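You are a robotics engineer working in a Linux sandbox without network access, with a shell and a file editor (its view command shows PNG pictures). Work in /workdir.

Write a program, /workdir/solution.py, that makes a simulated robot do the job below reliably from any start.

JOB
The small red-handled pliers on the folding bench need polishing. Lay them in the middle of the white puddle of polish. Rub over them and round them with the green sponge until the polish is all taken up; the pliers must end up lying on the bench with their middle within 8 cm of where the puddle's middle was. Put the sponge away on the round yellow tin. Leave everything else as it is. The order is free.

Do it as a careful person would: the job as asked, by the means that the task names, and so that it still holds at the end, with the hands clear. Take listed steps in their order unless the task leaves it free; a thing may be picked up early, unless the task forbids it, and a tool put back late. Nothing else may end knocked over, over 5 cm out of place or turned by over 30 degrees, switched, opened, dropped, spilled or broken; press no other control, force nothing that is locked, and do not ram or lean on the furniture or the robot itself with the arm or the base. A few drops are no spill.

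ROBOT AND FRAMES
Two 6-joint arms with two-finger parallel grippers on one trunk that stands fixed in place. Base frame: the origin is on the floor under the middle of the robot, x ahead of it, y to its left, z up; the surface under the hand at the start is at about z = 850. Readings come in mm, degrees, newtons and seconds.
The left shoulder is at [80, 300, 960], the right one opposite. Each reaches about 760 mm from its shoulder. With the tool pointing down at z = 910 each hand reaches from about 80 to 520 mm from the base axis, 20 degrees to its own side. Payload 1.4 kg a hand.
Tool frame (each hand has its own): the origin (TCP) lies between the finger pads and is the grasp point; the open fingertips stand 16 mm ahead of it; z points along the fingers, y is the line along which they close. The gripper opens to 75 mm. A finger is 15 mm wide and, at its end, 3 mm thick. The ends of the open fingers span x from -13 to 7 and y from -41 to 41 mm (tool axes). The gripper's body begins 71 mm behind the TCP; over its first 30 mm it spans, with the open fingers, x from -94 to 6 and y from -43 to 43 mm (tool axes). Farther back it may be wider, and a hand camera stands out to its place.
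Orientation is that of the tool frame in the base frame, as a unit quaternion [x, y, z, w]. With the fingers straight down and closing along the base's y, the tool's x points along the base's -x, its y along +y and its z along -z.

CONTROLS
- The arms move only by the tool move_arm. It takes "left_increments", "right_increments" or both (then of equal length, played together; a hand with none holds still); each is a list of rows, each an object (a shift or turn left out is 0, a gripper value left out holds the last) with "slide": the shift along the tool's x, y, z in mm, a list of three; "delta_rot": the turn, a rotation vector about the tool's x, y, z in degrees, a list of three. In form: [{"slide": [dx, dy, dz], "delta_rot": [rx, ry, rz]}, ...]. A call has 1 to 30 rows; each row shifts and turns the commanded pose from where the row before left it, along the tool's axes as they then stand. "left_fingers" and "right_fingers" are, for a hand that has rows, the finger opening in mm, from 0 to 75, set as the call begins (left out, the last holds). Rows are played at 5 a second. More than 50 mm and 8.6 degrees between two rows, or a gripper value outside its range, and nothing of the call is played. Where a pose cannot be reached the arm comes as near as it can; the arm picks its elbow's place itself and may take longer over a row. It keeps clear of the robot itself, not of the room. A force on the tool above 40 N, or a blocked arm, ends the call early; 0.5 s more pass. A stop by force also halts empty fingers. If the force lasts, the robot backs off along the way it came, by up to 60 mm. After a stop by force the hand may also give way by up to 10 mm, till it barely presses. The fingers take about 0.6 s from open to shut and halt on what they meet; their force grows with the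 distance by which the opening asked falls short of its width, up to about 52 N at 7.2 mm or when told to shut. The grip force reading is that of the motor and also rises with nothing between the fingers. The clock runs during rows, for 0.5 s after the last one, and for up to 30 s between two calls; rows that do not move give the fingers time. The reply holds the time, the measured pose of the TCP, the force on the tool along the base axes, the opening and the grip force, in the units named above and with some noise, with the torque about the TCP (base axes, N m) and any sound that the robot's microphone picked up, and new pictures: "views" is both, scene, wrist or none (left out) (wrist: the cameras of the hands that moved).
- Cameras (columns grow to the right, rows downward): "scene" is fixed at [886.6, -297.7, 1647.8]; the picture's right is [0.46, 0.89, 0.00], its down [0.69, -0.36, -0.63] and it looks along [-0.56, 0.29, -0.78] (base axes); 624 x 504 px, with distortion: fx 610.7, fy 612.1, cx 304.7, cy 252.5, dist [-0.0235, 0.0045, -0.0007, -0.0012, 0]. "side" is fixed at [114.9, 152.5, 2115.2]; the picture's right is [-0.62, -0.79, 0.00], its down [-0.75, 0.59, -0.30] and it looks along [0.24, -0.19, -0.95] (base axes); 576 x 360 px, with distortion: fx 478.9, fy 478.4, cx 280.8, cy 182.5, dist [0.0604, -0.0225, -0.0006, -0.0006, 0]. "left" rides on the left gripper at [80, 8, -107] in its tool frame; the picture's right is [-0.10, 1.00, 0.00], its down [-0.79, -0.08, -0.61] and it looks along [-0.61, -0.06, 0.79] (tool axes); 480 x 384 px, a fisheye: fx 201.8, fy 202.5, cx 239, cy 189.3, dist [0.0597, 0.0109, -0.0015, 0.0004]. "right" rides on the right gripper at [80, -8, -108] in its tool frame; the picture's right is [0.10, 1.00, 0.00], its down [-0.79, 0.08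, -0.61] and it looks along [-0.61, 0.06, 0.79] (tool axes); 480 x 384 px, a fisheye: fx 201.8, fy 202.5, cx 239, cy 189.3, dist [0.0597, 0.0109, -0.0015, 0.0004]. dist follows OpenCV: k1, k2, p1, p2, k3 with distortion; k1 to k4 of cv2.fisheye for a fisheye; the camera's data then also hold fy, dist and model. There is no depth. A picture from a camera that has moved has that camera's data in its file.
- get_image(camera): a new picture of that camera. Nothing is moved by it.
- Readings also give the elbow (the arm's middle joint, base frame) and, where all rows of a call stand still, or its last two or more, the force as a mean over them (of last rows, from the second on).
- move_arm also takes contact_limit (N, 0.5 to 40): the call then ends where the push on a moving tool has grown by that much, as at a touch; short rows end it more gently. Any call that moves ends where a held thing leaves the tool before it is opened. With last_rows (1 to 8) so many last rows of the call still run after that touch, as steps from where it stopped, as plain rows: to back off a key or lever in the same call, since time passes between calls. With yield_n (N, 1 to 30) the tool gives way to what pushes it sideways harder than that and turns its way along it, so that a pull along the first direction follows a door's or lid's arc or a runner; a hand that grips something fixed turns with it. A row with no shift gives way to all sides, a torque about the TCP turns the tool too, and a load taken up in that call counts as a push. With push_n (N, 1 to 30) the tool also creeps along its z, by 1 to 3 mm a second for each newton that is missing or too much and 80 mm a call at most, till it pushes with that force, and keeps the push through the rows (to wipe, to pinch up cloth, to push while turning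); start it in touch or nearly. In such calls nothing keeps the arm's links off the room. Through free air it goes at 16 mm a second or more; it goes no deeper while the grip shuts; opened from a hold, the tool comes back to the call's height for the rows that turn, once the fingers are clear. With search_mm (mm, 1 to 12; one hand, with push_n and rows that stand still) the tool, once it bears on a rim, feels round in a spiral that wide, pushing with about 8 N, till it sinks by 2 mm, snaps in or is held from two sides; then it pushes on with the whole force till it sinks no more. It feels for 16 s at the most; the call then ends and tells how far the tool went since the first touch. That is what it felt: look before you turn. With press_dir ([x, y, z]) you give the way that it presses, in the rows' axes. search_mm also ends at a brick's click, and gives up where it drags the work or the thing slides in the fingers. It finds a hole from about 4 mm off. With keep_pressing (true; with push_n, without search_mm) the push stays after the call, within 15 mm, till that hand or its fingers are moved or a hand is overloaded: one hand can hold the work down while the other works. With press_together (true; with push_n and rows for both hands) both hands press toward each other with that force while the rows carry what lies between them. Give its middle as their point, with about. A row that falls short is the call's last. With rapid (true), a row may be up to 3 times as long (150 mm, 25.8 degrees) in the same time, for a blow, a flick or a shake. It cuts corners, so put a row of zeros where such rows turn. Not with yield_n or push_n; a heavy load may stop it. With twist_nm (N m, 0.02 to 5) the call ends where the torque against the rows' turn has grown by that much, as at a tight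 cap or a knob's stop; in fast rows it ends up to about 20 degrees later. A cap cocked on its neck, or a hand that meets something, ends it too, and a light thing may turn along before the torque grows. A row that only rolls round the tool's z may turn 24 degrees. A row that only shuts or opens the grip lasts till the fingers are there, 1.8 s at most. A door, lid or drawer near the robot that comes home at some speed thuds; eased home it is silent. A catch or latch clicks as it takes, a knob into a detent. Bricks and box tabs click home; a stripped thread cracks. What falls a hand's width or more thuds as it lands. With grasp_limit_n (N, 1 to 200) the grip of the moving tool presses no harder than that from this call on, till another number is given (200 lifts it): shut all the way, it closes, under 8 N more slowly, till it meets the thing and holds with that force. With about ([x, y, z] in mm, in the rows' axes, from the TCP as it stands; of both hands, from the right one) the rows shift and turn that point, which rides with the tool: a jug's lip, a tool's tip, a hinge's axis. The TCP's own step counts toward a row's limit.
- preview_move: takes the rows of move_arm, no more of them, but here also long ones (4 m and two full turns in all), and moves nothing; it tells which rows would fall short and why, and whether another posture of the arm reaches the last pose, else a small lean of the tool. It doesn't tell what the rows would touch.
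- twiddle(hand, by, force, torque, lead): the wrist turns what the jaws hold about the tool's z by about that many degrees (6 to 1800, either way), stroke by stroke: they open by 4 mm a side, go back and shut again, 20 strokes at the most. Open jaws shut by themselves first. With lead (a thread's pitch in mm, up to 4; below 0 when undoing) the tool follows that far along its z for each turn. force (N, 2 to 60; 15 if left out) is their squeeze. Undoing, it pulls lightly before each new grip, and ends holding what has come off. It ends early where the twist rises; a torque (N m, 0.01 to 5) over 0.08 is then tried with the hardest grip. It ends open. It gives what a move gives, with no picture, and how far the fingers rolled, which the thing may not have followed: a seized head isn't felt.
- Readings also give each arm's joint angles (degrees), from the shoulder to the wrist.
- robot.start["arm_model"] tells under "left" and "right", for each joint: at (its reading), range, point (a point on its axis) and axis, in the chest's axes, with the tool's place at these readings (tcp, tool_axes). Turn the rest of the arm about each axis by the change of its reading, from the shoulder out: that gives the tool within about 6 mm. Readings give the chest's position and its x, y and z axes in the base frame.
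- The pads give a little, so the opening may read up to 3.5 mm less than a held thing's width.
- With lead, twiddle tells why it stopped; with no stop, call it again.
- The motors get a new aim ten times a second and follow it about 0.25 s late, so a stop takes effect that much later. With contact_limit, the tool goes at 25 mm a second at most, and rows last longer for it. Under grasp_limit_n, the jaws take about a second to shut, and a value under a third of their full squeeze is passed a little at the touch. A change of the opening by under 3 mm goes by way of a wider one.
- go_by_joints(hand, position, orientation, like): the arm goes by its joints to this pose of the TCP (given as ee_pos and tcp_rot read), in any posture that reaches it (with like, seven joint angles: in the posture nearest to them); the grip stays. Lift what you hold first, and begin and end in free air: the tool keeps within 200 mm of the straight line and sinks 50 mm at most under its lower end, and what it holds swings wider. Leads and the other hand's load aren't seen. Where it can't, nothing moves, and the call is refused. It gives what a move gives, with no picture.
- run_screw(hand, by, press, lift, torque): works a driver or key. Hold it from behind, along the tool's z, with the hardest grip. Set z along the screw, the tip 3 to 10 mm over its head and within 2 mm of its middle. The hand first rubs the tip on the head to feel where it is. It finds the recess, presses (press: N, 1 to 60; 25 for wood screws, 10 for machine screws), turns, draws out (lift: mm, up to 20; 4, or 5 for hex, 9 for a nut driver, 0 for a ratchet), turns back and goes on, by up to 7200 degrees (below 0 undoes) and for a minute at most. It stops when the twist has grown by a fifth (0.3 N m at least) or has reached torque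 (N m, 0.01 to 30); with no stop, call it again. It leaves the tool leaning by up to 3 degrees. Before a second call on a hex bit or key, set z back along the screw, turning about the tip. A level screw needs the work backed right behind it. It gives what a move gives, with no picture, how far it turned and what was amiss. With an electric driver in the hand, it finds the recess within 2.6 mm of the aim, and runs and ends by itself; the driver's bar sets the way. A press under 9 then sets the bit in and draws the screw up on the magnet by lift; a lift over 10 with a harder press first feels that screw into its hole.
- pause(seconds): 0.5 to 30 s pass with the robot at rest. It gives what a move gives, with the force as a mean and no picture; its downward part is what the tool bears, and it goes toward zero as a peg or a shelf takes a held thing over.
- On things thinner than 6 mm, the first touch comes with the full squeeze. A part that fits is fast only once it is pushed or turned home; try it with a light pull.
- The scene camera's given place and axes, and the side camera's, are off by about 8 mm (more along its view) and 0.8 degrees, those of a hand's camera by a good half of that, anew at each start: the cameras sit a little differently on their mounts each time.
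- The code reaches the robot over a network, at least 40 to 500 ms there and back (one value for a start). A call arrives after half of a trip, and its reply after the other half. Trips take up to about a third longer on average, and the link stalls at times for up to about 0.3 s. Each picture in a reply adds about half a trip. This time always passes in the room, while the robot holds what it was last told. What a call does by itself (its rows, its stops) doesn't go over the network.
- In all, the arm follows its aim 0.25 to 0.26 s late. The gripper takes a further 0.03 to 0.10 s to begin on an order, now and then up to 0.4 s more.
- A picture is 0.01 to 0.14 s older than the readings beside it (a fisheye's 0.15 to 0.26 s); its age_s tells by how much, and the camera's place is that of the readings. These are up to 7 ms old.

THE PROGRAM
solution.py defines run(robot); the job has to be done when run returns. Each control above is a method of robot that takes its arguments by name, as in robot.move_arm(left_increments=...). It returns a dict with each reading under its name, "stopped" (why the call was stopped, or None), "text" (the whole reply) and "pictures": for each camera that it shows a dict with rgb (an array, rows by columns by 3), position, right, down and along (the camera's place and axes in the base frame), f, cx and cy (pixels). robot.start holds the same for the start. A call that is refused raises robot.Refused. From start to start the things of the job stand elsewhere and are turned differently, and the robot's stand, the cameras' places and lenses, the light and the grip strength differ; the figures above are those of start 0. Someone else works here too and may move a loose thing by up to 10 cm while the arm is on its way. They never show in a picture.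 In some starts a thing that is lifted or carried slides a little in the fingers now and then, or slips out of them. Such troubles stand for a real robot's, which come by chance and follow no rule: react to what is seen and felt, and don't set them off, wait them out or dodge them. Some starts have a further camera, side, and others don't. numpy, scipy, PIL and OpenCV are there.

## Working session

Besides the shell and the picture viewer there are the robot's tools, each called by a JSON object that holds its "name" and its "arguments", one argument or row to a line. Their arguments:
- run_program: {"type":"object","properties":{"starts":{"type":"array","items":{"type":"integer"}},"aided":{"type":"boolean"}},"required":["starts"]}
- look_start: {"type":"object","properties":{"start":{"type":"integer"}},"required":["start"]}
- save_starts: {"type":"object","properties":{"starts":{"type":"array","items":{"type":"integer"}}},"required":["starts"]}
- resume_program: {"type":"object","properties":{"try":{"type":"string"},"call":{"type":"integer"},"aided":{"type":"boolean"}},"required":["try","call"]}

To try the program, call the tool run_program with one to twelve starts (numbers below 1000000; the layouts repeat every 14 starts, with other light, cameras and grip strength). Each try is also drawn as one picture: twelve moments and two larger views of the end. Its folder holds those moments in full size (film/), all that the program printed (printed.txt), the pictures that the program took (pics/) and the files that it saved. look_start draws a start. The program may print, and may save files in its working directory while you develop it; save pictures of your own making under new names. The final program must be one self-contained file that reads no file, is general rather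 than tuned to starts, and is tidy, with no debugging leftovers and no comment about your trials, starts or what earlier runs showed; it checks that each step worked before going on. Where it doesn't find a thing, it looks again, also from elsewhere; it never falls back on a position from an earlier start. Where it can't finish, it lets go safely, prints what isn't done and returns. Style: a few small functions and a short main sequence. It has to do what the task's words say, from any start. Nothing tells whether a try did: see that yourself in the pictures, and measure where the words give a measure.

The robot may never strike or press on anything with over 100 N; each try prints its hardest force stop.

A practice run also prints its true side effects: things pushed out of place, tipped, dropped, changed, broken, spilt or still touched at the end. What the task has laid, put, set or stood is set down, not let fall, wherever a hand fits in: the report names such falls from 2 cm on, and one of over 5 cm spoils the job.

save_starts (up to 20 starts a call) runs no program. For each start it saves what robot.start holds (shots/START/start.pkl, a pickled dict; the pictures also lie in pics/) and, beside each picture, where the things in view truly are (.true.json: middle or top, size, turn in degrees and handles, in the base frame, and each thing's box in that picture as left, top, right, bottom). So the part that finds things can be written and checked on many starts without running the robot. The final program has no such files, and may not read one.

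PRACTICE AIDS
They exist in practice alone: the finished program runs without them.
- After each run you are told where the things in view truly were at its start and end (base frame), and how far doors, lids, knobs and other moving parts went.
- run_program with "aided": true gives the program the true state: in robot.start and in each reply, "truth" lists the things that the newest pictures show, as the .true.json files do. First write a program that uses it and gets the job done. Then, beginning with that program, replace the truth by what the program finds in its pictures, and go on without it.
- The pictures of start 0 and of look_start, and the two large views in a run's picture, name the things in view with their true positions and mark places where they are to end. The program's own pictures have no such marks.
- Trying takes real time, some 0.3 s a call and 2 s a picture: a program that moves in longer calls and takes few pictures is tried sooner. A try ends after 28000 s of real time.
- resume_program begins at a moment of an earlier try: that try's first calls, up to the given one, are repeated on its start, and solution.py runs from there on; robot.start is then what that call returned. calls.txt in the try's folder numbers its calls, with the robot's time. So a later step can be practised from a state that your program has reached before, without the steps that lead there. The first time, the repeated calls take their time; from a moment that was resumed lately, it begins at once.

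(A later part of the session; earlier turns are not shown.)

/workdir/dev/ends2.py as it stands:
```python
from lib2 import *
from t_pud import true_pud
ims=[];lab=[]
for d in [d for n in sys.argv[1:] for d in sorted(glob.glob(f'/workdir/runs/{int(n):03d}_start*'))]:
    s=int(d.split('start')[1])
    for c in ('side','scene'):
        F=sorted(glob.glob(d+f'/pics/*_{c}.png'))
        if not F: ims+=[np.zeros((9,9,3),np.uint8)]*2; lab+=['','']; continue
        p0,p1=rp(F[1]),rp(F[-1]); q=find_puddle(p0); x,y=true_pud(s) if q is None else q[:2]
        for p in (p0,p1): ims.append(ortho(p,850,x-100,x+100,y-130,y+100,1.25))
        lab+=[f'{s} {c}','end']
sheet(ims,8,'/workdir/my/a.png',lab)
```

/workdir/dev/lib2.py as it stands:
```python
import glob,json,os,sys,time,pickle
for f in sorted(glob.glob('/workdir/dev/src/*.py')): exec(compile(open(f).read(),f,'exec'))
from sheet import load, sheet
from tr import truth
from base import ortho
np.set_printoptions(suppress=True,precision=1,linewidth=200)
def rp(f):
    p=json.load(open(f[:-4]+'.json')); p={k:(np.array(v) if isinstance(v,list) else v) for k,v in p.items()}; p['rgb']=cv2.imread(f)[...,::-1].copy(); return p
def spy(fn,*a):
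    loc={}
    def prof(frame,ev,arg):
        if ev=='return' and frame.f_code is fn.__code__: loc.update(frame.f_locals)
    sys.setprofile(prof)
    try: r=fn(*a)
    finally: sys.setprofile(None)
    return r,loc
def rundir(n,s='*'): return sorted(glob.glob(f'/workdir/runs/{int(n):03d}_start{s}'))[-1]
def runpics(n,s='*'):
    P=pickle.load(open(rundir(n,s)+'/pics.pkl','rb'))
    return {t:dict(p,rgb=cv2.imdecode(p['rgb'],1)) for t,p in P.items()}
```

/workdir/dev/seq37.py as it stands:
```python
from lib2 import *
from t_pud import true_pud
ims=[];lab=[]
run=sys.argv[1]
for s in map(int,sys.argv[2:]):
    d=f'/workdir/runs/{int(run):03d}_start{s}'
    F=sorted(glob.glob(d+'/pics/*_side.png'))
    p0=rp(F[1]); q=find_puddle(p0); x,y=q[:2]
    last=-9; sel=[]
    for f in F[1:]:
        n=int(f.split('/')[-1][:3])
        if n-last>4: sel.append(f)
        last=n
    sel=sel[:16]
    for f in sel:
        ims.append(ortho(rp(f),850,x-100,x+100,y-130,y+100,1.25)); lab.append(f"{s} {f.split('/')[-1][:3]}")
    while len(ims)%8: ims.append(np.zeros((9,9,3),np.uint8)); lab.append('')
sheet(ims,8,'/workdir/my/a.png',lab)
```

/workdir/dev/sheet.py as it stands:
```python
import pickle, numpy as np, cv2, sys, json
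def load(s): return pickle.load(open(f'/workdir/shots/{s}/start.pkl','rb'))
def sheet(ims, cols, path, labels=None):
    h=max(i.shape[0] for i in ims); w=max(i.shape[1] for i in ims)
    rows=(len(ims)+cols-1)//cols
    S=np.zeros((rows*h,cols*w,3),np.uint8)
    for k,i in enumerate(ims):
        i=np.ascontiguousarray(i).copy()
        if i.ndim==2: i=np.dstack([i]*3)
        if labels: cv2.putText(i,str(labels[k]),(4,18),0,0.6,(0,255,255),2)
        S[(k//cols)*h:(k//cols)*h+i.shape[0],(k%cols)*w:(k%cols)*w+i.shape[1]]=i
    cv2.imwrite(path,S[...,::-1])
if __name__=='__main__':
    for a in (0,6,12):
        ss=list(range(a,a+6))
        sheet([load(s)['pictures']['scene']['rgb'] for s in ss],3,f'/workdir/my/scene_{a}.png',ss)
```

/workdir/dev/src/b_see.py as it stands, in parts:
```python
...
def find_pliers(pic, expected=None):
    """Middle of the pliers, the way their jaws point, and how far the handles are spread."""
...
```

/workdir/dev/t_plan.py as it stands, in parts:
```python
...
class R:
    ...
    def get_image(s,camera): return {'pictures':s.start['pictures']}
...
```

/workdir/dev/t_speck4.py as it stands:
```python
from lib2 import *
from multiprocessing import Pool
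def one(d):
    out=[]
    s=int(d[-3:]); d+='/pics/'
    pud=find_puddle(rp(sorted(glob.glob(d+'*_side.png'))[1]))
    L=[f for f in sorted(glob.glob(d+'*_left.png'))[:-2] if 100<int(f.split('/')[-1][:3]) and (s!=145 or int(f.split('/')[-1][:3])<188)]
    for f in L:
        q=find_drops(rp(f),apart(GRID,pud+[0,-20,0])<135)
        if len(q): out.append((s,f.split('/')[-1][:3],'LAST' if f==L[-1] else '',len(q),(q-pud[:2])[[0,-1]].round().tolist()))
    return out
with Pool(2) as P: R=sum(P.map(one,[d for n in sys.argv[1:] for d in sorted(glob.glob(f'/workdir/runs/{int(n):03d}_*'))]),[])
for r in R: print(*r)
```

View /workdir/my/a.png

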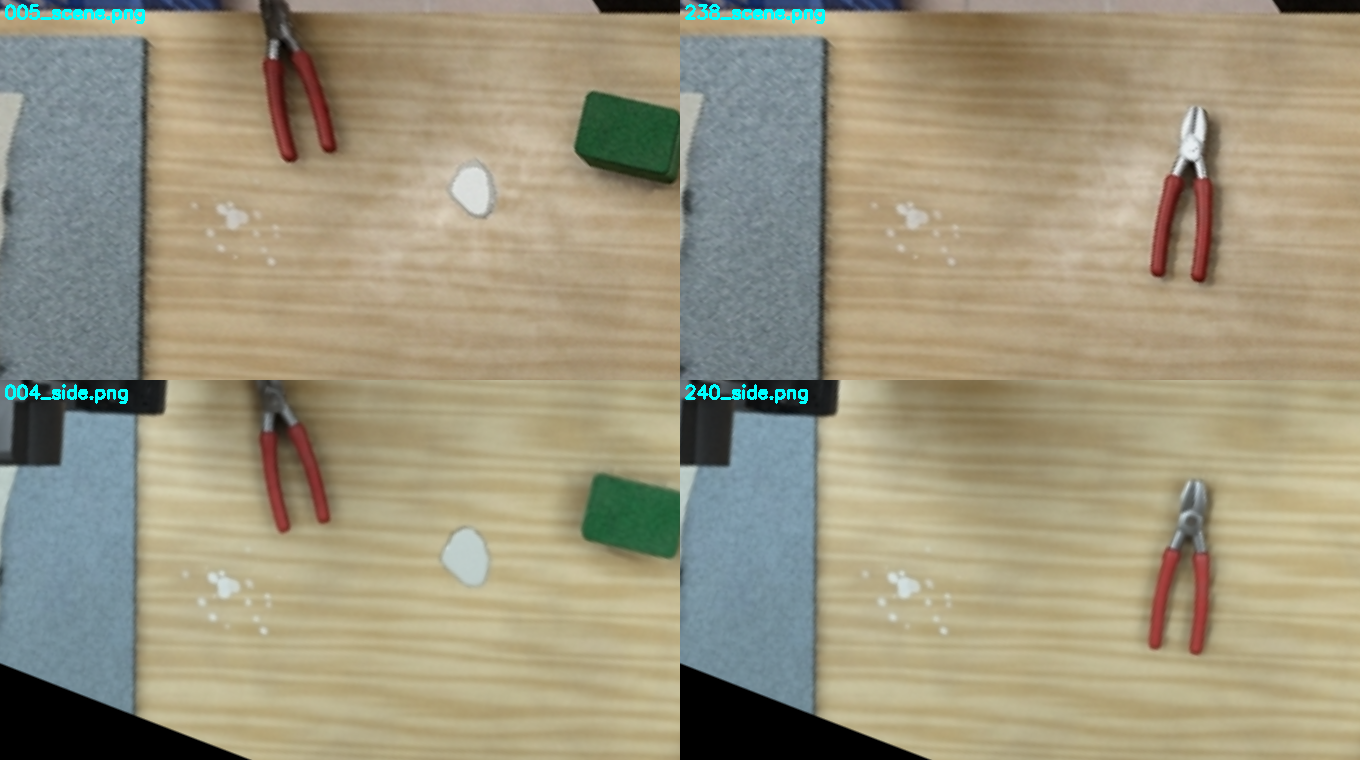

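View /workdir/my/b.png

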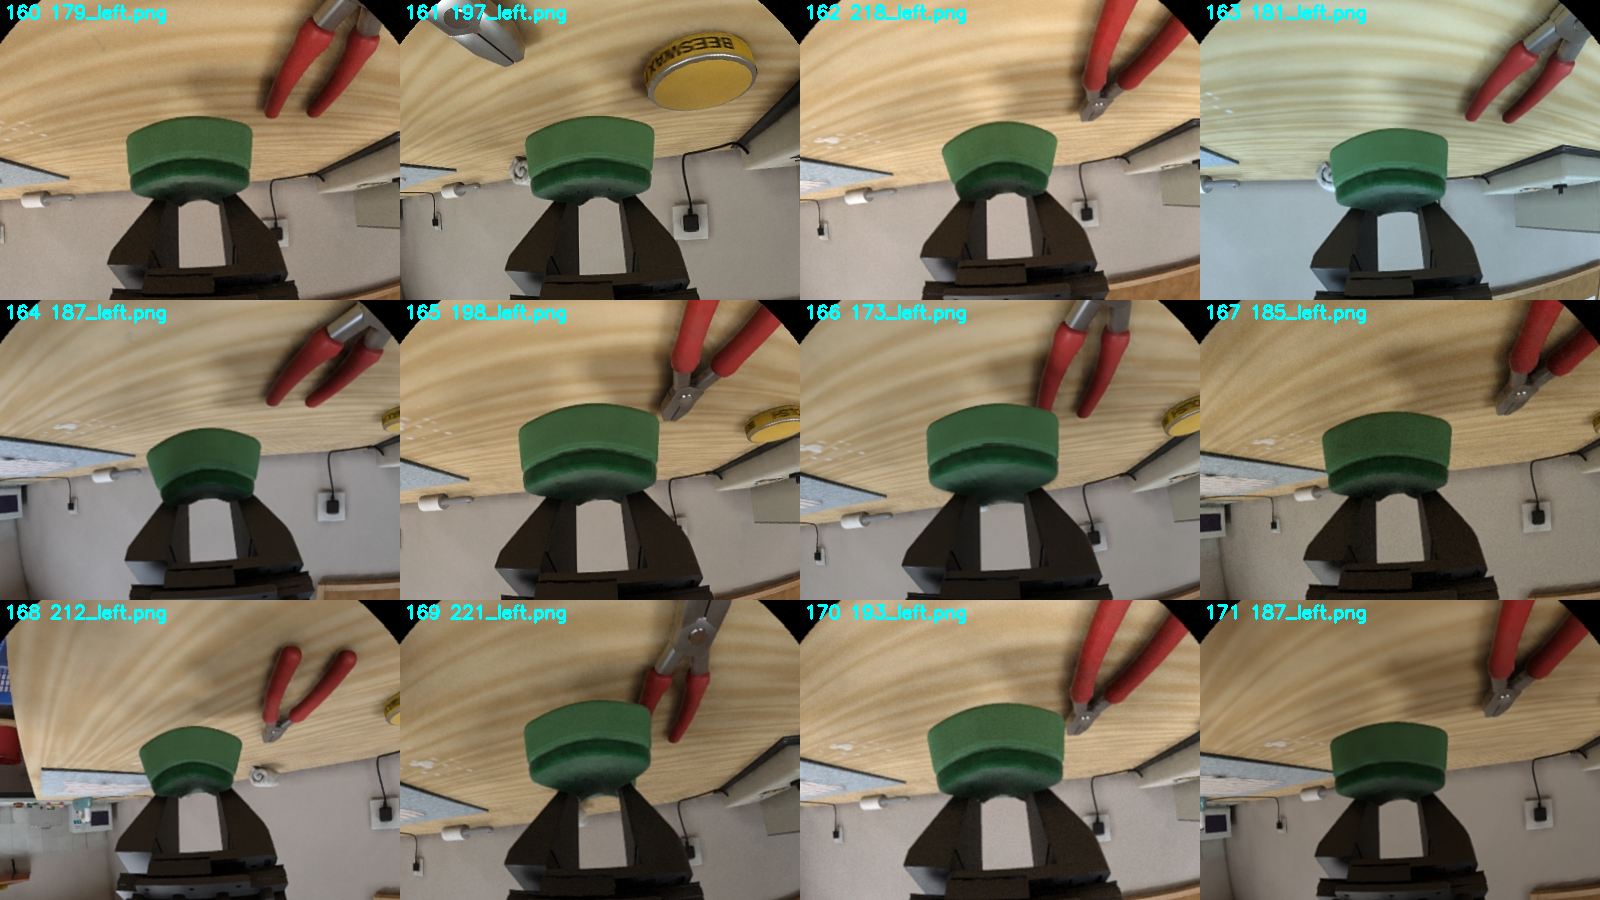

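{"name": "run_program", "arguments": {
  "starts": [172,173,174,175,176,177,178,179,180,181,182,183]
}}

```text
start 172: the program ran to its end; ended at 410 s after 188 calls; force stops 0; side effects: none; picture: runs/048_start172/film.png
truly, at the start (base frame, mm): pliers middle [504.0, -169.0, 858.0], turned -20.0 degrees; folding bench top [688.0, -300.0, 850.0], turned -90.0 degrees; sponge middle [389.0, 161.0, 866.0]; wax tin middle [569.0, 119.0, 859.0], turned 100.0 degrees; shoe middle [508.0, 381.0, 887.0], turned -90.0 degrees; shoe middle [508.0, 499.0, 887.0], turned -90.0 degrees; shoe dryer dial middle [738.0, 255.0, 914.0], turned to 0.0 degrees (shut 0.0, open 90.0); ironing pad middle [578.0, -700.0, 854.0], turned -90.0 degrees; tea towel middle [578.0, -703.0, 859.0], its own corners [[429.0, -506.0, 859.0], [429.0, -868.0, 862.0], [709.0, -887.0, 860.0], [708.0, -526.0, 865.0]], 100% lying open
truly, at the end (base frame, mm): pliers middle [518.0, -65.0, 858.0], turned -18.0 degrees; folding bench top [688.0, -300.0, 850.0], turned -90.0 degrees; sponge middle [564.0, 120.0, 884.0]; wax tin middle [569.0, 119.0, 859.0], turned 100.0 degrees; shoe middle [508.0, 381.0, 887.0], turned -90.0 degrees; shoe middle [508.0, 499.0, 887.0], turned -90.0 degrees
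truly, parts that move: shoe dryer dial turns from 0 (shut) to 90 (open) degrees: 0 at the start, 0 to 0 on the way, 0 at the end
Trouble: the right hand does not find the pliers.

start 173: the program ran to its end; ended at 376 s after 171 calls; force stops 0; side effects: none; picture: runs/048_start173/film.png
truly, at the start (base frame, mm): pliers middle [425.0, -103.0, 858.0], turned -100.0 degrees; folding bench top [688.0, -300.0, 850.0], turned -90.0 degrees; sponge middle [431.0, 83.0, 866.0]; wax tin middle [515.0, 200.0, 859.0], turned 6.0 degrees; shoe middle [508.0, 381.0, 887.0], turned -90.0 degrees; shoe middle [508.0, 499.0, 887.0], turned -90.0 degrees; shoe dryer dial middle [738.0, 255.0, 914.0], turned to 0.0 degrees (shut 0.0, open 90.0); ironing pad middle [578.0, -700.0, 854.0], turned -90.0 degrees; tea towel middle [578.0, -703.0, 859.0], its own corners [[429.0, -506.0, 859.0], [429.0, -868.0, 862.0], [709.0, -887.0, 860.0], [708.0, -526.0, 865.0]], 100% lying open
truly, at the end (base frame, mm): pliers middle [527.0, -42.0, 858.0], turned -24.0 degrees; folding bench top [688.0, -300.0, 850.0], turned -90.0 degrees; sponge middle [517.0, 195.0, 884.0]; wax tin middle [515.0, 200.0, 859.0], turned 6.0 degrees; shoe middle [508.0, 381.0, 887.0], turned -90.0 degrees; shoe middle [508.0, 499.0, 887.0], turned -90.0 degrees
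truly, parts that move: shoe dryer dial turns from 0 (shut) to 90 (open) degrees: 0 at the start, 0 to 0 on the way, 0 at the end; shoe dryer lid turns from 0 (shut) to 100 (open) degrees: -0 at the start, -0 to -0 on the way, -0 at the end
Trouble: the right hand does not find the pliers.

start 174: the program ran to its end; ended at 368 s after 158 calls; force stops 0; side effects: none; picture: runs/048_start174/film.png
truly, at the start (base frame, mm): pliers middle [446.0, -265.0, 858.0], turned -167.0 degrees; folding bench top [688.0, -250.0, 850.0], turned -90.0 degrees; sponge middle [395.0, 20.0, 866.0]; wax tin middle [545.0, 241.0, 859.0], turned 117.0 degrees; shoe middle [508.0, 431.0, 887.0], turned -90.0 degrees; shoe middle [508.0, 549.0, 887.0], turned -90.0 degrees; shoe dryer dial middle [738.0, 305.0, 914.0], turned to 0.0 degrees (shut 0.0, open 90.0); ironing pad middle [578.0, -650.0, 854.0], turned -90.0 degrees; tea towel middle [578.0, -653.0, 859.0], its own corners [[429.0, -456.0, 859.0], [429.0, -818.0, 862.0], [709.0, -837.0, 860.0], [708.0, -476.0, 865.0]], 100% lying open
truly, at the end (base frame, mm): pliers middle [530.0, 48.0, 858.0], turned 174.0 degrees; folding bench top [688.0, -250.0, 850.0], turned -90.0 degrees; sponge middle [544.0, 243.0, 884.0]; wax tin middle [545.0, 241.0, 859.0], turned 117.0 degrees; shoe middle [508.0, 431.0, 887.0], turned -90.0 degrees; shoe middle [508.0, 549.0, 887.0], turned -90.0 degrees
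truly, parts that move: shoe dryer dial turns from 0 (shut) to 90 (open) degrees: 0 at the start, 0 to 0 on the way, 0 at the end; shoe dryer lid turns from 0 (shut) to 100 (open) degrees: -0 at the start, -0 to -0 on the way, -0 at the end

start 175: the program ran to its end; ended at 296 s after 157 calls; force stops 0; side effects: none; picture: runs/048_start175/film.png
truly, at the start (base frame, mm): pliers middle [433.0, -94.0, 858.0], turned 2.0 degrees; folding bench top [688.0, -250.0, 850.0], turned -90.0 degrees; sponge middle [483.0, 139.0, 866.0]; wax tin middle [684.0, 131.0, 859.0], turned 46.0 degrees; shoe middle [508.0, 431.0, 887.0], turned -90.0 degrees; shoe middle [508.0, 549.0, 887.0], turned -90.0 degrees; shoe dryer dial middle [738.0, 305.0, 914.0], turned to 0.0 degrees (shut 0.0, open 90.0); ironing pad middle [578.0, -650.0, 854.0], turned -90.0 degrees; tea towel middle [578.0, -653.0, 859.0], its own corners [[429.0, -456.0, 859.0], [429.0, -818.0, 862.0], [709.0, -837.0, 860.0], [708.0, -476.0, 865.0]], 100% lying open
truly, at the end (base frame, mm): pliers middle [520.0, 18.0, 858.0], turned 0.0 degrees; folding bench top [688.0, -250.0, 850.0], turned -90.0 degrees; sponge middle [674.0, 133.0, 884.0]; wax tin middle [684.0, 131.0, 859.0], turned 46.0 degrees; shoe middle [508.0, 431.0, 887.0], turned -90.0 degrees; shoe middle [508.0, 549.0, 887.0], turned -90.0 degrees
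truly, parts that move: shoe dryer dial turns from 0 (shut) to 90 (open) degrees: 0 at the start, 0 to 0 on the way, 0 at the end; shoe dryer lid turns from 0 (shut) to 100 (open) degrees: -0 at the start, -0 to -0 on the way, -0 at the end

start 176: the program ran to its end; ended at 437 s after 195 calls; force stops 0; side effects: none; picture: runs/048_start176/film.png
truly, at the start (base frame, mm): pliers middle [494.0, -184.0, 858.0], turned 92.0 degrees; folding bench top [738.0, -250.0, 850.0], turned -90.0 degrees; sponge middle [436.0, 196.0, 866.0]; wax tin middle [570.0, 276.0, 859.0], turned 26.0 degrees; shoe middle [558.0, 431.0, 887.0], turned -90.0 degrees; shoe middle [558.0, 549.0, 887.0], turned -90.0 degrees; shoe dryer dial middle [788.0, 305.0, 914.0], turned to 0.0 degrees (shut 0.0, open 90.0); ironing pad middle [628.0, -650.0, 854.0], turned -90.0 degrees; tea towel middle [628.0, -653.0, 859.0], its own corners [[479.0, -456.0, 859.0], [479.0, -818.0, 862.0], [759.0, -837.0, 860.0], [758.0, -476.0, 865.0]], 100% lying open
truly, at the end (base frame, mm): pliers middle [574.0, 40.0, 858.0], turned 177.0 degrees; folding bench top [738.0, -250.0, 850.0], turned -90.0 degrees; sponge middle [575.0, 272.0, 884.0]; wax tin middle [570.0, 276.0, 859.0], turned 26.0 degrees; shoe middle [558.0, 431.0, 887.0], turned -90.0 degrees; shoe middle [558.0, 549.0, 887.0], turned -90.0 degrees
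truly, parts that move: shoe dryer dial turns from 0 (shut) to 90 (open) degrees: 0 at the start, 0 to 0 on the way, 0 at the end; shoe dryer lid turns from 0 (shut) to 100 (open) degrees: -0 at the start, -0 to -0 on the way, -0 at the end
Trouble: the right hand does not find the pliers.

start 177: the program ran to its end; ended at 322 s after 167 calls; force stops 0; side effects: none; picture: runs/048_start177/film.png
truly, at the start (base frame, mm): pliers middle [548.0, -188.0, 858.0], turned -116.0 degrees; folding bench top [688.0, -200.0, 850.0], turned -90.0 degrees; sponge middle [507.0, 209.0, 866.0]; wax tin middle [561.0, 339.0, 859.0], turned 59.0 degrees; shoe middle [508.0, 481.0, 887.0], turned -90.0 degrees; shoe middle [508.0, 599.0, 887.0], turned -90.0 degrees; ironing pad middle [578.0, -600.0, 854.0], turned -90.0 degrees; shoe dryer dial middle [738.0, 355.0, 914.0], turned to 0.0 degrees (shut 0.0, open 90.0); tea towel middle [578.0, -603.0, 859.0], its own corners [[429.0, -406.0, 859.0], [429.0, -768.0, 862.0], [709.0, -787.0, 860.0], [708.0, -426.0, 865.0]], 100% lying open
truly, at the end (base frame, mm): pliers middle [514.0, 93.0, 858.0], turned -169.0 degrees; folding bench top [688.0, -200.0, 850.0], turned -90.0 degrees; sponge middle [557.0, 349.0, 884.0]; wax tin middle [561.0, 339.0, 859.0], turned 58.0 degrees; shoe middle [508.0, 481.0, 887.0], turned -90.0 degrees; shoe middle [508.0, 599.0, 887.0], turned -90.0 degrees; ironing pad middle [578.0, -600.0, 854.0], turned -90.0 degrees; tea towel middle [578.0, -603.0, 859.0], its own corners [[429.0, -406.0, 859.0], [429.0, -768.0, 862.0], [709.0, -787.0, 860.0], [708.0, -426.0, 865.0]], 100% lying open
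truly, parts that move: shoe dryer dial turns from 0 (shut) to 90 (open) degrees: 0 at the start, 0 to 0 on the way, 0 at the end; shoe dryer lid turns from 0 (shut) to 100 (open) degrees: -0 at the start, -0 to -0 on the way, -0 at the end
Trouble: the right hand does not find the pliers.

start 178: the program ran to its end; ended at 354 s after 171 calls; force stops 0; side effects: none; picture: runs/048_start178/film.png
truly, at the start (base frame, mm): pliers middle [403.0, -222.0, 858.0], turned -166.0 degrees; folding bench top [688.0, -300.0, 850.0], turned -90.0 degrees; sponge middle [409.0, 110.0, 866.0]; wax tin middle [682.0, 118.0, 859.0], turned -103.0 degrees; shoe middle [508.0, 381.0, 887.0], turned -90.0 degrees; shoe middle [508.0, 499.0, 887.0], turned -90.0 degrees; shoe dryer dial middle [738.0, 255.0, 914.0], turned to 0.0 degrees (shut 0.0, open 90.0); ironing pad middle [578.0, -700.0, 854.0], turned -90.0 degrees; tea towel middle [578.0, -703.0, 859.0], its own corners [[429.0, -506.0, 859.0], [429.0, -868.0, 862.0], [709.0, -887.0, 860.0], [708.0, -526.0, 865.0]], 100% lying open
truly, at the end (base frame, mm): pliers middle [534.0, -8.0, 858.0], turned 165.0 degrees; folding bench top [688.0, -300.0, 850.0], turned -90.0 degrees; sponge middle [678.0, 121.0, 884.0]; wax tin middle [682.0, 118.0, 859.0], turned -103.0 degrees; shoe middle [508.0, 381.0, 887.0], turned -90.0 degrees; shoe middle [508.0, 499.0, 887.0], turned -90.0 degrees
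truly, parts that move: shoe dryer dial turns from 0 (shut) to 90 (open) degrees: 0 at the start, 0 to 0 on the way, 0 at the end; shoe dryer lid turns from 0 (shut) to 100 (open) degrees: -0 at the start, -0 to -0 on the way, -0 at the end

start 179: the program ran to its end; ended at 331 s after 158 calls; force stops 0; side effects: none; picture: runs/048_start179/film.png
truly, at the start (base frame, mm): pliers middle [585.0, -230.0, 858.0], turned 91.0 degrees; folding bench top [688.0, -250.0, 850.0], turned -90.0 degrees; sponge middle [462.0, 255.0, 866.0]; wax tin middle [636.0, 168.0, 859.0], turned 155.0 degrees; shoe middle [508.0, 431.0, 887.0], turned -90.0 degrees; shoe middle [508.0, 549.0, 887.0], turned -90.0 degrees; shoe dryer dial middle [738.0, 305.0, 914.0], turned to 0.0 degrees (shut 0.0, open 90.0); ironing pad middle [578.0, -650.0, 854.0], turned -90.0 degrees; tea towel middle [578.0, -653.0, 859.0], its own corners [[429.0, -456.0, 859.0], [429.0, -818.0, 862.0], [709.0, -837.0, 860.0], [708.0, -476.0, 865.0]], 100% lying open
truly, at the end (base frame, mm): pliers middle [530.0, 20.0, 858.0], turned -10.0 degrees; folding bench top [688.0, -250.0, 850.0], turned -90.0 degrees; sponge middle [642.0, 165.0, 884.0]; wax tin middle [636.0, 168.0, 859.0], turned 155.0 degrees; shoe middle [508.0, 431.0, 887.0], turned -90.0 degrees; shoe middle [508.0, 549.0, 887.0], turned -90.0 degrees
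truly, parts that move: shoe dryer dial turns from 0 (shut) to 90 (open) degrees: 0 at the start, 0 to 0 on the way, 0 at the end; shoe dryer lid turns from 0 (shut) to 100 (open) degrees: -0 at the start, -0 to -0 on the way, -0 at the end

start 180: the program ran to its end; ended at 398 s after 203 calls; force stops 0; side effects: none; picture: runs/048_start180/film.png
truly, at the start (base frame, mm): pliers middle [409.0, -93.0, 858.0], turned -79.0 degrees; folding bench top [688.0, -250.0, 850.0], turned -90.0 degrees; sponge middle [396.0, 189.0, 866.0]; wax tin middle [638.0, 195.0, 859.0], turned -8.0 degrees; shoe middle [508.0, 431.0, 887.0], turned -90.0 degrees; shoe middle [508.0, 549.0, 887.0], turned -90.0 degrees; shoe dryer dial middle [738.0, 305.0, 914.0], turned to 0.0 degrees (shut 0.0, open 90.0); ironing pad middle [578.0, -650.0, 854.0], turned -90.0 degrees; tea towel middle [578.0, -653.0, 859.0], its own corners [[429.0, -456.0, 859.0], [429.0, -818.0, 862.0], [709.0, -837.0, 860.0], [708.0, -476.0, 865.0]], 100% lying open
truly, at the end (base frame, mm): pliers middle [516.0, -36.0, 858.0], turned 175.0 degrees; folding bench top [688.0, -250.0, 850.0], turned -90.0 degrees; sponge middle [636.0, 189.0, 884.0]; wax tin middle [638.0, 195.0, 859.0], turned -8.0 degrees; shoe middle [508.0, 431.0, 887.0], turned -90.0 degrees; shoe middle [508.0, 549.0, 887.0], turned -90.0 degrees
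truly, parts that move: shoe dryer dial turns from 0 (shut) to 90 (open) degrees: 0 at the start, 0 to 0 on the way, 0 at the end; shoe dryer lid turns from 0 (shut) to 100 (open) degrees: -0 at the start, -0 to -0 on the way, -0 at the end
Trouble: the pliers slipped out of the right hand.

start 181: the program ran to its end; ended at 295 s after 157 calls; force stops 0; side effects: none; picture: runs/048_start181/film.png
truly, at the start (base frame, mm): pliers middle [532.0, -227.0, 858.0], turned 36.0 degrees; folding bench top [688.0, -300.0, 850.0], turned -90.0 degrees; sponge middle [424.0, 138.0, 866.0]; wax tin middle [688.0, 138.0, 859.0], turned -31.0 degrees; shoe middle [508.0, 381.0, 887.0], turned -90.0 degrees; shoe middle [508.0, 499.0, 887.0], turned -90.0 degrees; shoe dryer dial middle [738.0, 255.0, 914.0], turned to 0.0 degrees (shut 0.0, open 90.0); ironing pad middle [578.0, -700.0, 854.0], turned -90.0 degrees; tea towel middle [578.0, -703.0, 859.0], its own corners [[429.0, -506.0, 859.0], [429.0, -868.0, 862.0], [709.0, -887.0, 860.0], [708.0, -526.0, 865.0]], 100% lying open
truly, at the end (base frame, mm): pliers middle [535.0, -31.0, 858.0], turned -24.0 degrees; folding bench top [688.0, -300.0, 850.0], turned -90.0 degrees; sponge middle [686.0, 139.0, 884.0]; wax tin middle [688.0, 138.0, 859.0], turned -31.0 degrees; shoe middle [508.0, 381.0, 887.0], turned -90.0 degrees; shoe middle [508.0, 499.0, 887.0], turned -90.0 degrees
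truly, parts that move: shoe dryer dial turns from 0 (shut) to 90 (open) degrees: 0 at the start, 0 to 0 on the way, 0 at the end; shoe dryer lid turns from 0 (shut) to 100 (open) degrees: -0 at the start, -0 to -0 on the way, -0 at the end

start 182: the program ran to its end; ended at 519 s after 210 calls; force stops 0; side effects: none; picture: runs/048_start182/film.png
truly, at the start (base frame, mm): pliers middle [454.0, -261.0, 858.0], turned 3.0 degrees; folding bench top [738.0, -400.0, 850.0], turned -90.0 degrees; sponge middle [462.0, 93.0, 866.0]; wax tin middle [687.0, 18.0, 859.0], turned 64.0 degrees; shoe middle [558.0, 281.0, 887.0], turned -90.0 degrees; shoe middle [558.0, 399.0, 887.0], turned -90.0 degrees; shoe dryer dial middle [788.0, 155.0, 914.0], turned to 0.0 degrees (shut 0.0, open 90.0)
truly, at the end (base frame, mm): pliers middle [574.0, -161.0, 858.0], turned -41.0 degrees; folding bench top [738.0, -400.0, 850.0], turned -90.0 degrees; sponge middle [687.0, 20.0, 884.0]; wax tin middle [687.0, 18.0, 859.0], turned 64.0 degrees; shoe middle [558.0, 281.0, 887.0], turned -90.0 degrees; shoe middle [558.0, 399.0, 887.0], turned -90.0 degrees
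truly, parts that move: shoe dryer dial turns from 0 (shut) to 90 (open) degrees: 0 at the start, 0 to 0 on the way, 0 at the end; shoe dryer lid turns from 0 (shut) to 100 (open) degrees: -0 at the start, -0 to -0 on the way, -0 at the end
Trouble: the right hand does not find the pliers.

start 183: the program ran to its end; ended at 373 s after 164 calls; force stops 0; side effects: none; picture: runs/048_start183/film.png
truly, at the start (base frame, mm): pliers middle [404.0, -184.0, 858.0], turned -166.0 degrees; folding bench top [688.0, -250.0, 850.0], turned -90.0 degrees; sponge middle [474.0, 156.0, 866.0]; wax tin middle [594.0, 300.0, 859.0], turned 160.0 degrees; shoe middle [508.0, 431.0, 887.0], turned -90.0 degrees; shoe middle [508.0, 549.0, 887.0], turned -90.0 degrees; shoe dryer dial middle [738.0, 305.0, 914.0], turned to 0.0 degrees (shut 0.0, open 90.0); ironing pad middle [578.0, -650.0, 854.0], turned -90.0 degrees; tea towel middle [578.0, -653.0, 859.0], its own corners [[429.0, -456.0, 859.0], [429.0, -818.0, 862.0], [709.0, -837.0, 860.0], [708.0, -476.0, 865.0]], 100% lying open
truly, at the end (base frame, mm): pliers middle [523.0, 32.0, 858.0], turned 178.0 degrees; folding bench top [688.0, -250.0, 850.0], turned -90.0 degrees; sponge middle [593.0, 299.0, 884.0]; wax tin middle [594.0, 300.0, 859.0], turned 160.0 degrees; shoe middle [508.0, 431.0, 887.0], turned -90.0 degrees; shoe middle [508.0, 549.0, 887.0], turned -90.0 degrees
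truly, parts that move: shoe dryer dial turns from 0 (shut) to 90 (open) degrees: 0 at the start, 0 to 0 on the way, 0 at the end; shoe dryer lid turns from 0 (shut) to 100 (open) degrees: -0 at the start, -0 to -0 on the way, -0 at the end
```

```bash
cd /workdir/dev; python3 ends2.py 048; python3 t_speck4.py 048 2>&1 | tail -40; cat /workdir/runs/048_start1*/printed.txt | sort | uniq -c
```

```text
182 182  4 [[-7.0, -62.0], [-3.0, -60.0]]
      1 Trouble: the pliers slipped out of the right hand.
      5 Trouble: the right hand does not find the pliers.
```

View /workdir/my/a.png

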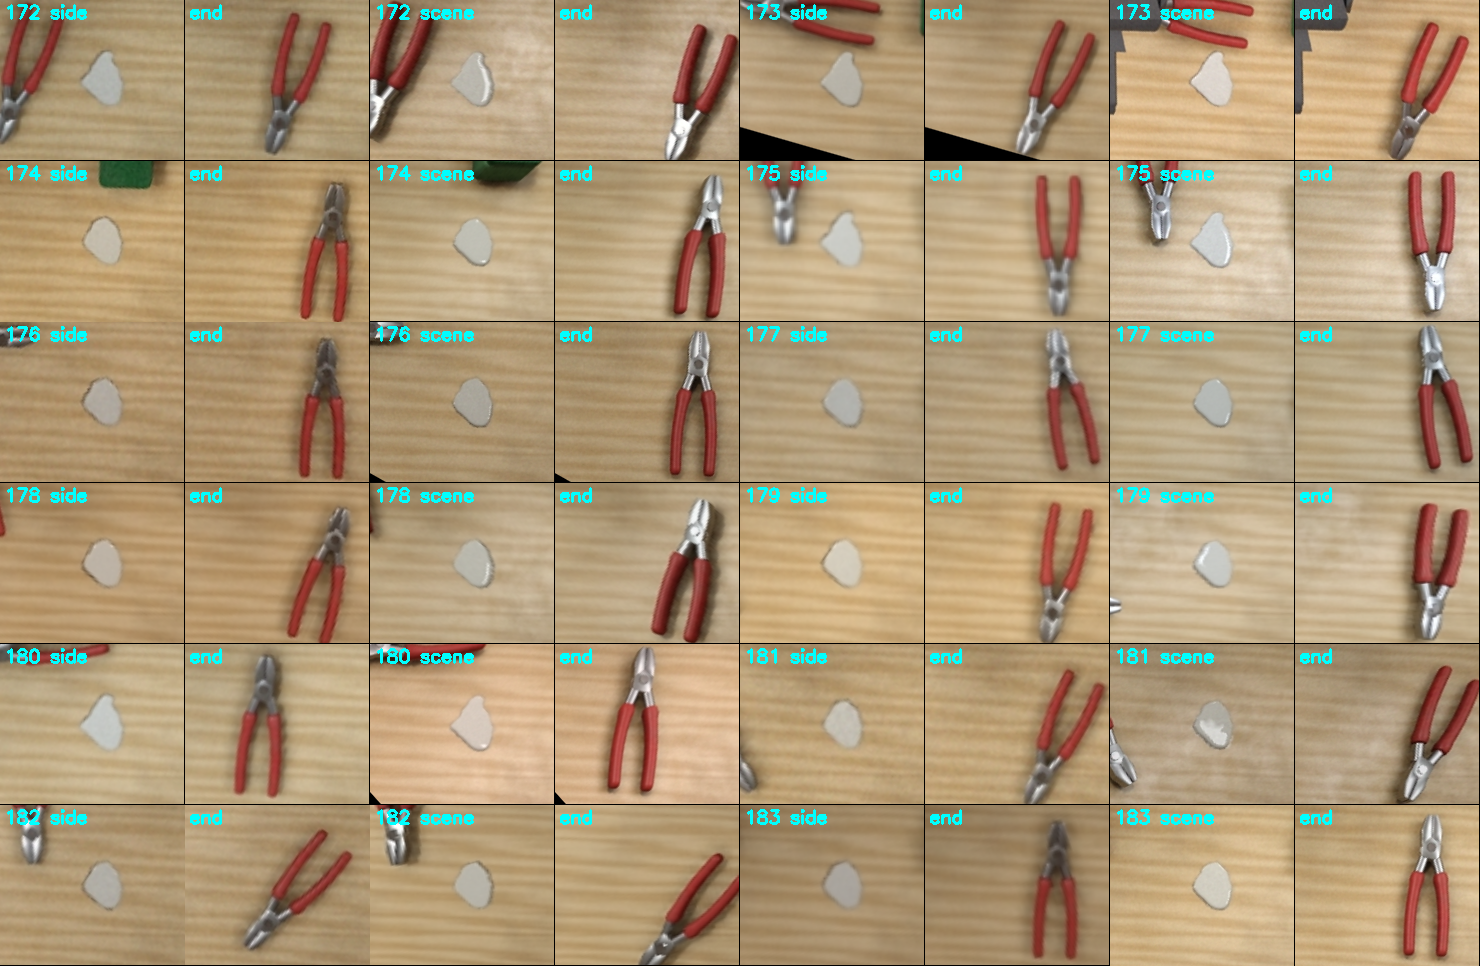

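```bash
cd /workdir/dev; python3 seq37.py 048 180 172 182; cat > t_w.py <<'E'
from lib2 import *
from multiprocessing import Pool
def one(a):
    d=rundir(*a); out=[]
    for f in sorted(glob.glob(d+'/pics/*_side.png'))[1:]:
        n=int(f.split('/')[-1][:3])
        if n>60: break
        r=find_pliers(rp(f))
        out.append((n,None if r is None else (r[0][:2].round().tolist(),round(r[1]))))
    return a,out[-5:], [int(f.split('/')[-1][:3]) for f in sorted(glob.glob(d+'/pics/*_right.png'))]
with Pool(2) as P:
    for r in P.map(one,[(47,162),(47,165),(47,168),(48,172),(48,173),(48,176),(48,177),(48,182)]): print(*r)
E
python3 t_w.py
cd /workdir; echo "shots without side:"; for d in shots/*; do ls $d/pics 2>/dev/null | grep -q side || ls $d | grep -q side || echo -n "$d "; done; echo; echo "runs without side pictures beyond the start:"; for d in runs/*; do n=$(ls $d/pics 2>/dev/null| grep -c 'side.png'); [ $n -le 1 ] && echo -n "$(basename $d):$n "; done; echo; ls dev/*.py | tr '\n' ' '; cat dev/mk.sh
```

```text
(47, 162) [(8, ([484.0, -192.0], 92)), (9, ([484.0, -192.0], 92)), (10, ([484.0, -192.0], 92)), (20, ([558.0, -241.0], 60)), (41, ([556.0, -241.0], 59))] [0, 14, 17, 24, 26, 45, 47, 69, 72, 109, 112, 181, 183]
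(47, 165) [(9, ([577.0, -228.0], 90)), (10, ([577.0, -228.0], 90)), (34, ([527.0, -6.0], 42)), (35, ([527.0, -6.0], 42)), (50, ([527.0, -5.0], 42))] [0, 14, 16, 54, 56, 59, 67, 69, 91, 94, 161, 163]
(47, 168) [(9, ([445.0, -253.0], 3)), (10, ([445.0, -253.0], 3)), (21, None), (47, ([564.0, -159.0], 39)), (48, ([564.0, -159.0], 39))] [0, 14, 16, 19, 25, 28, 69, 71, 154, 156, 236, 238]
(48, 172) [(9, ([510.0, -157.0], -20)), (10, ([510.0, -157.0], -20)), (22, ([469.0, -226.0], -29)), (46, ([529.0, -51.0], 39)), (47, ([529.0, -51.0], 39))] [0, 14, 16, 19, 26, 28, 72, 74, 147, 149, 208, 210]
(48, 173) [(9, ([429.0, -100.0], -100)), (10, ([429.0, -100.0], -100)), (22, ([428.0, -164.0], -43)), (45, ([516.0, -68.0], 35)), (46, ([516.0, -68.0], 35))] [0, 14, 16, 19, 25, 28, 68, 70, 145, 147]
(48, 176) [(8, ([485.0, -186.0], 91)), (9, ([485.0, -186.0], 91)), (10, ([485.0, -186.0], 91)), (24, ([451.0, -147.0], 117)), (48, ([595.0, -2.0], -124))] [0, 14, 16, 20, 28, 30, 52, 54, 96, 98, 170, 172]
(48, 177) [(10, ([556.0, -194.0], -117)), (20, ([496.0, -143.0], -131)), (43, ([526.0, 38.0], -130)), (44, ([526.0, 38.0], -130)), (59, ([526.0, 38.0], -130))] [0, 14, 17, 23, 26, 63, 66, 140, 142]
(48, 182) [(9, ([443.0, -253.0], 3)), (10, ([443.0, -253.0], 3)), (21, ([477.0, -164.0], 44)), (46, ([562.0, -157.0], 36)), (47, ([562.0, -157.0], 37))] [0, 14, 16, 19, 25, 27, 68, 70, 153, 155, 233, 235]
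shots without side:

runs without side pictures beyond the start:
002_start3:1 003_start3:1 004_start3:1 005_start3:0 011_start1:0 012_start1:0 014_start4:0 015_start4:0 043_start149:0 044_start149:0 
dev/base.py dev/drawp.py dev/e.py dev/ed.py dev/ends.py dev/ends2.py dev/exp1.py dev/exp2.py dev/exp3.py dev/exp4.py dev/fake.py dev/lib.py dev/lib2.py dev/logger.py dev/ov.py dev/pics.py dev/rounds.py dev/seq37.py dev/sheet.py dev/t_141.py dev/t_145.py dev/t_err.py dev/t_fp.py dev/t_fp2.py dev/t_geo.py dev/t_h.py dev/t_j4.py dev/t_lvl.py dev/t_mv.py dev/t_one.py dev/t_pl.py dev/t_plan.py dev/t_pol.py dev/t_pol2.py dev/t_pol3.py dev/t_pud.py dev/t_reach.py dev/t_reach2.py dev/t_see.py dev/t_sp.py dev/t_sp2.py dev/t_speck.py dev/t_speck2.py dev/t_speck3.py dev/t_speck4.py dev/t_speck5.py dev/t_speck6.py dev/t_td.py dev/t_tinoff.py dev/t_w.py dev/t_wait.py dev/t_wp.py dev/t_wr.py dev/t_y.py dev/t_y2.py dev/t_y3.py dev/t_y4.py dev/t_y5.py dev/t_y6.py dev/t_y7.py dev/tr.py dev/v.py dev/v2.py dev/vis.py dev/x_120.py dev/x_askew.py dev/x_drop.py dev/x_noside.py dev/x_over.py dev/x_probe.py dev/x_regrasp.py dev/x_speck.py #!/bin/bash
cd /workdir/dev; if [ "$1" = final ]; then cat src/*.py > ../solution.py; else cat src/*.py logger.py $1 > ../solution.py; fi; python3 -m py_compile ../solution.py
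```

View /workdir/my/a.png

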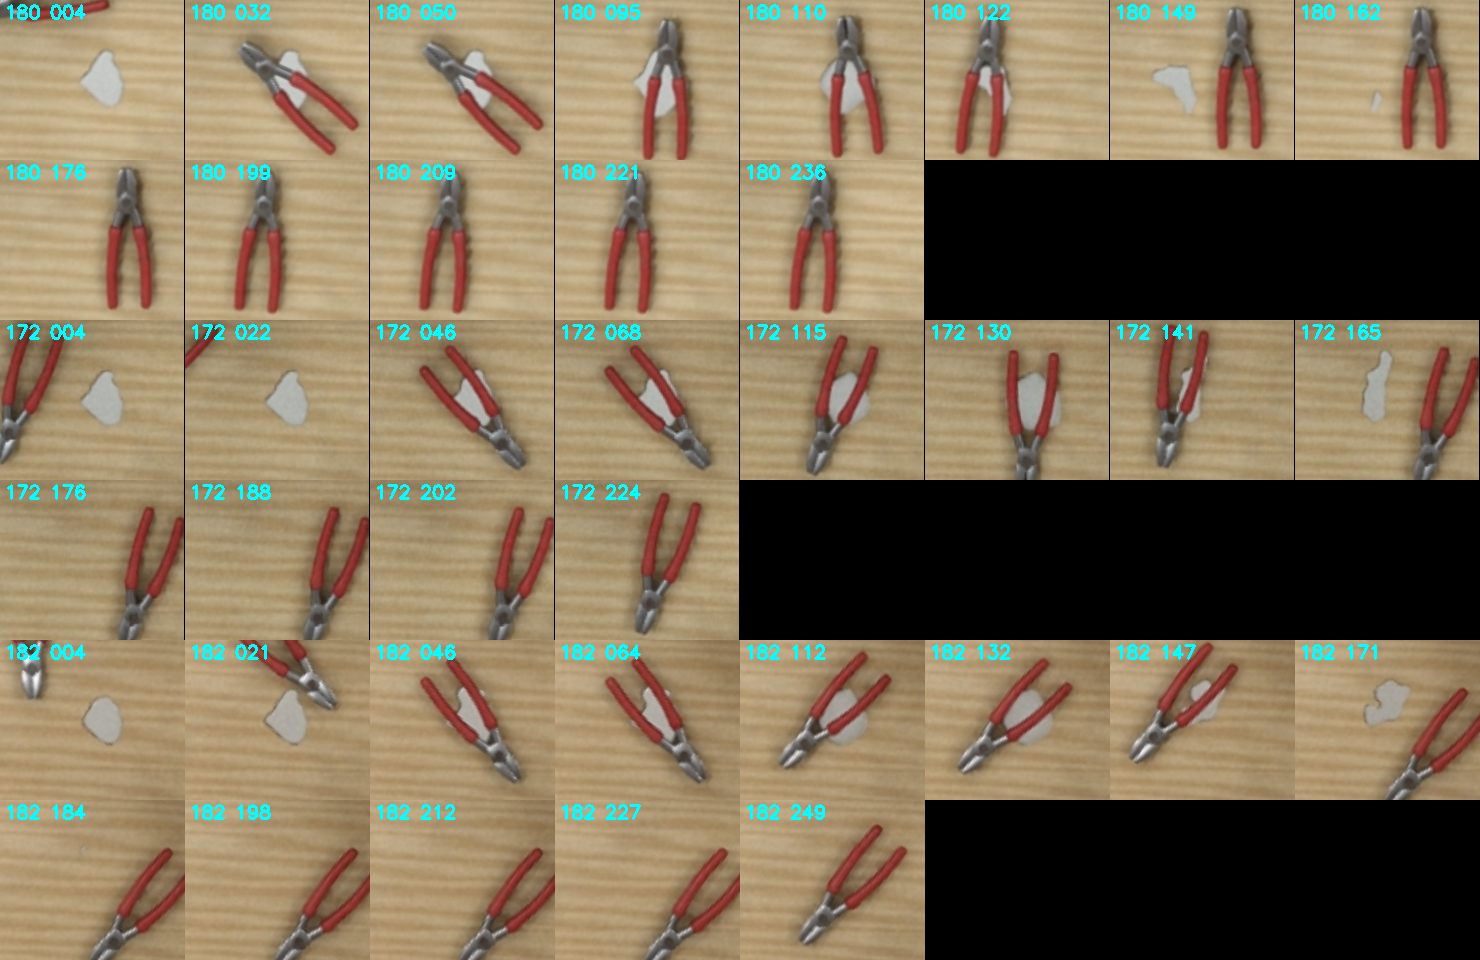

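```bash
cd /workdir/dev; cat x_noside.py; cp ../solution.py final_047.py.keep; grep -l 'noside\|!= "side"\|pop("side"' ../runs/*/solution.py | sed 's/_start.*//' | sort | uniq -c; ./mk.sh x_noside.py; tail -12 ../solution.py
```

```text
FIXED = ("scene",)
        return call
_run = run
def run(robot):
    spy = _Spy(robot)
    try:
        _run(spy)
        for c in ("scene", "side"):
            if c in robot.start["pictures"]: spy.get_image(camera=c)
    finally:
        _pickle.dump({t: dict(p, rgb=cv2.imencode(".png", p["rgb"])[1]) for t, p in spy.pics.items()}, open("pics.pkl", "wb"))

FIXED = ("scene",)
```

```bash
cd /workdir; grep -l '^FIXED = ("scene",)' runs/*/solution.py | sed 's/_start.*//' | sort | uniq -c; cat dev/logger.py; cd dev; cat src/*.py > ../solution.py; cat >> ../solution.py <<'E'


FIXED = ("scene",)
_run = run
def run(robot):
    robot.get_image(camera="side")
    _run(robot)
    for c in ("scene", "side"): robot.get_image(camera=c)
E
python3 -m py_compile ../solution.py
```

```text
     10 runs/029


# ======== development logger
import time as _time, pickle as _pickle
np.set_printoptions(suppress=True, precision=1, linewidth=220)
_S = {"depth": 0, "t0": _time.time(), "t": 0, "truth": {}, "log": open("log.txt", "w"), "pic": "", "last": {}}
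def _fmt(x):
    if isinstance(x, Hand): return x.side
    if isinstance(x, Job) or callable(x): return ""
    if isinstance(x, dict): return "<%s>" % x.get("tag", "")
    if isinstance(x, np.ndarray):
        if x.shape == (3, 3): return "rot" + str(Rot.from_matrix(x).as_rotvec(degrees=True))
        if x.dtype == bool: return "cells%d" % x.sum()
        return str(x) if x.size < 9 else "n%d at %s" % (len(x), x.mean(0))
    if isinstance(x, (tuple, list)): return "(" + ",".join(_fmt(y) for y in x[:8]) + ")"
    if isinstance(x, float): return "%.1f" % x
    return str(x)[:60]
def _say(s):
    _S["log"].write("%d/%d/%d %s%s\n" % (_S.get("n", 0), _S["t"], _time.time() - _S["t0"], "  " * _S["depth"], s)); _S["log"].flush()
def _traced(f, name, enter):
    def g(*a, **k):
        args = " ".join(_fmt(x) for x in a)
        if enter: _say(name + " " + args); _S["depth"] += 1
        try: r = f(*a, **k)
        except Exception as e:
            if not getattr(e, "said", 0): _say("!! %s: %s" % (name, e)); e.said = 1
            raise
        finally:
            if enter: _S["depth"] -= 1
        if a and isinstance(a[0], Hand):
            h = a[0]; _say("%s %s -> %s | aim %s lag %s w %.1f sq %.1f F %s%s" % (name, args if name != "move" else h.side, _fmt(r), h.aim, h.tcp - h.aim[:3], h.width, h.squeeze, _S["last"].get(h.side + "_contact_force"), " cam %s" % h.camera_offset if name == "look" else ""))
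        elif r is not None or not enter: _say("%s %s -> %s" % (name, "" if enter else args, _fmt(r)))
        return r
    g.__name__ = name
    return g
for _n in [n for n in globals() if n.startswith("find_") and n not in ("find_fingertips", "find_room", "find_solid")]: globals()[_n] = _traced(globals()[_n], _n, False)
for _n in [n for n, v in vars(Job).items() if callable(v) and n not in ("__init__", "picture", "places", "sponge_over", "hover", "agree", "locate", "attempt")]: setattr(Job, _n, _traced(getattr(Job, _n), _n, not _n.startswith(("find", "plan"))))
for _n in ("settle", "touch_down", "fingers", "look", "move", "correct"): setattr(Hand, _n, _traced(getattr(Hand, _n), _n, False))
_td = Hand.touch_down
def _touch(self, *a, **k):
    _td(self, *a, **k)
    if "truth" in self.robot.start: self.robot.get_image(camera="scene")
Hand.touch_down = _touch
_lk = Hand.look
def _look(self):
    p = _lk(self); self.robot.pics[p["tag"]] = p; return p
Hand.look = _look
class _Spy:
    def __init__(self, robot): self._r = robot; self.start = robot.start; self.Refused = robot.Refused; self.n = 0; self.pics = {}
    def __getattr__(self, name):
        def call(**k):
            r = getattr(self._r, name)(**k); self.n += 1; _S["n"] = self.n
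            if "time_s" in r:
                _S["t"] = r["time_s"]; _S["last"] = r
                for s in ("left", "right"):
                    if np.linalg.norm(r[s + "_contact_force"]) > 22: _say("!! force %s %s" % (s, r[s + "_contact_force"]))
            for l in r["text"].split("\n"):
                if "short by" in l or not l.startswith(("left", "right", "chest", "time_s", "taken", "stops so far")) and l.strip(): _say("!! text (call %d): %s" % (self.n, l[:200]))
            for c, p in r.get("pictures", {}).items():
                p["tag"] = "%d_%s" % (self.n, c); self.pics[p["tag"]] = p
            for o in r.get("truth", []):
                if o["name"] in ("pliers", "sponge", "wax tin"):
                    s = "%s %s" % (o["centre"], [o.get(k) for k in ("yaw", "tilt", "top_z") if k in o])
                    if _S["truth"].get(o["name"]) != s: _S["truth"][o["name"]] = s; _say("   TRUE %s %s" % (o["name"], s))
            return r
        return call
_run = run
def run(robot):
    spy = _Spy(robot)
    try:
        _run(spy)
        for c in ("scene", "side"):
            if c in robot.start["pictures"]: spy.get_image(camera=c)
    finally:
        _pickle.dump({t: dict(p, rgb=cv2.imencode(".png", p["rgb"])[1]) for t, p in spy.pics.items()}, open("pics.pkl", "wb"))
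```

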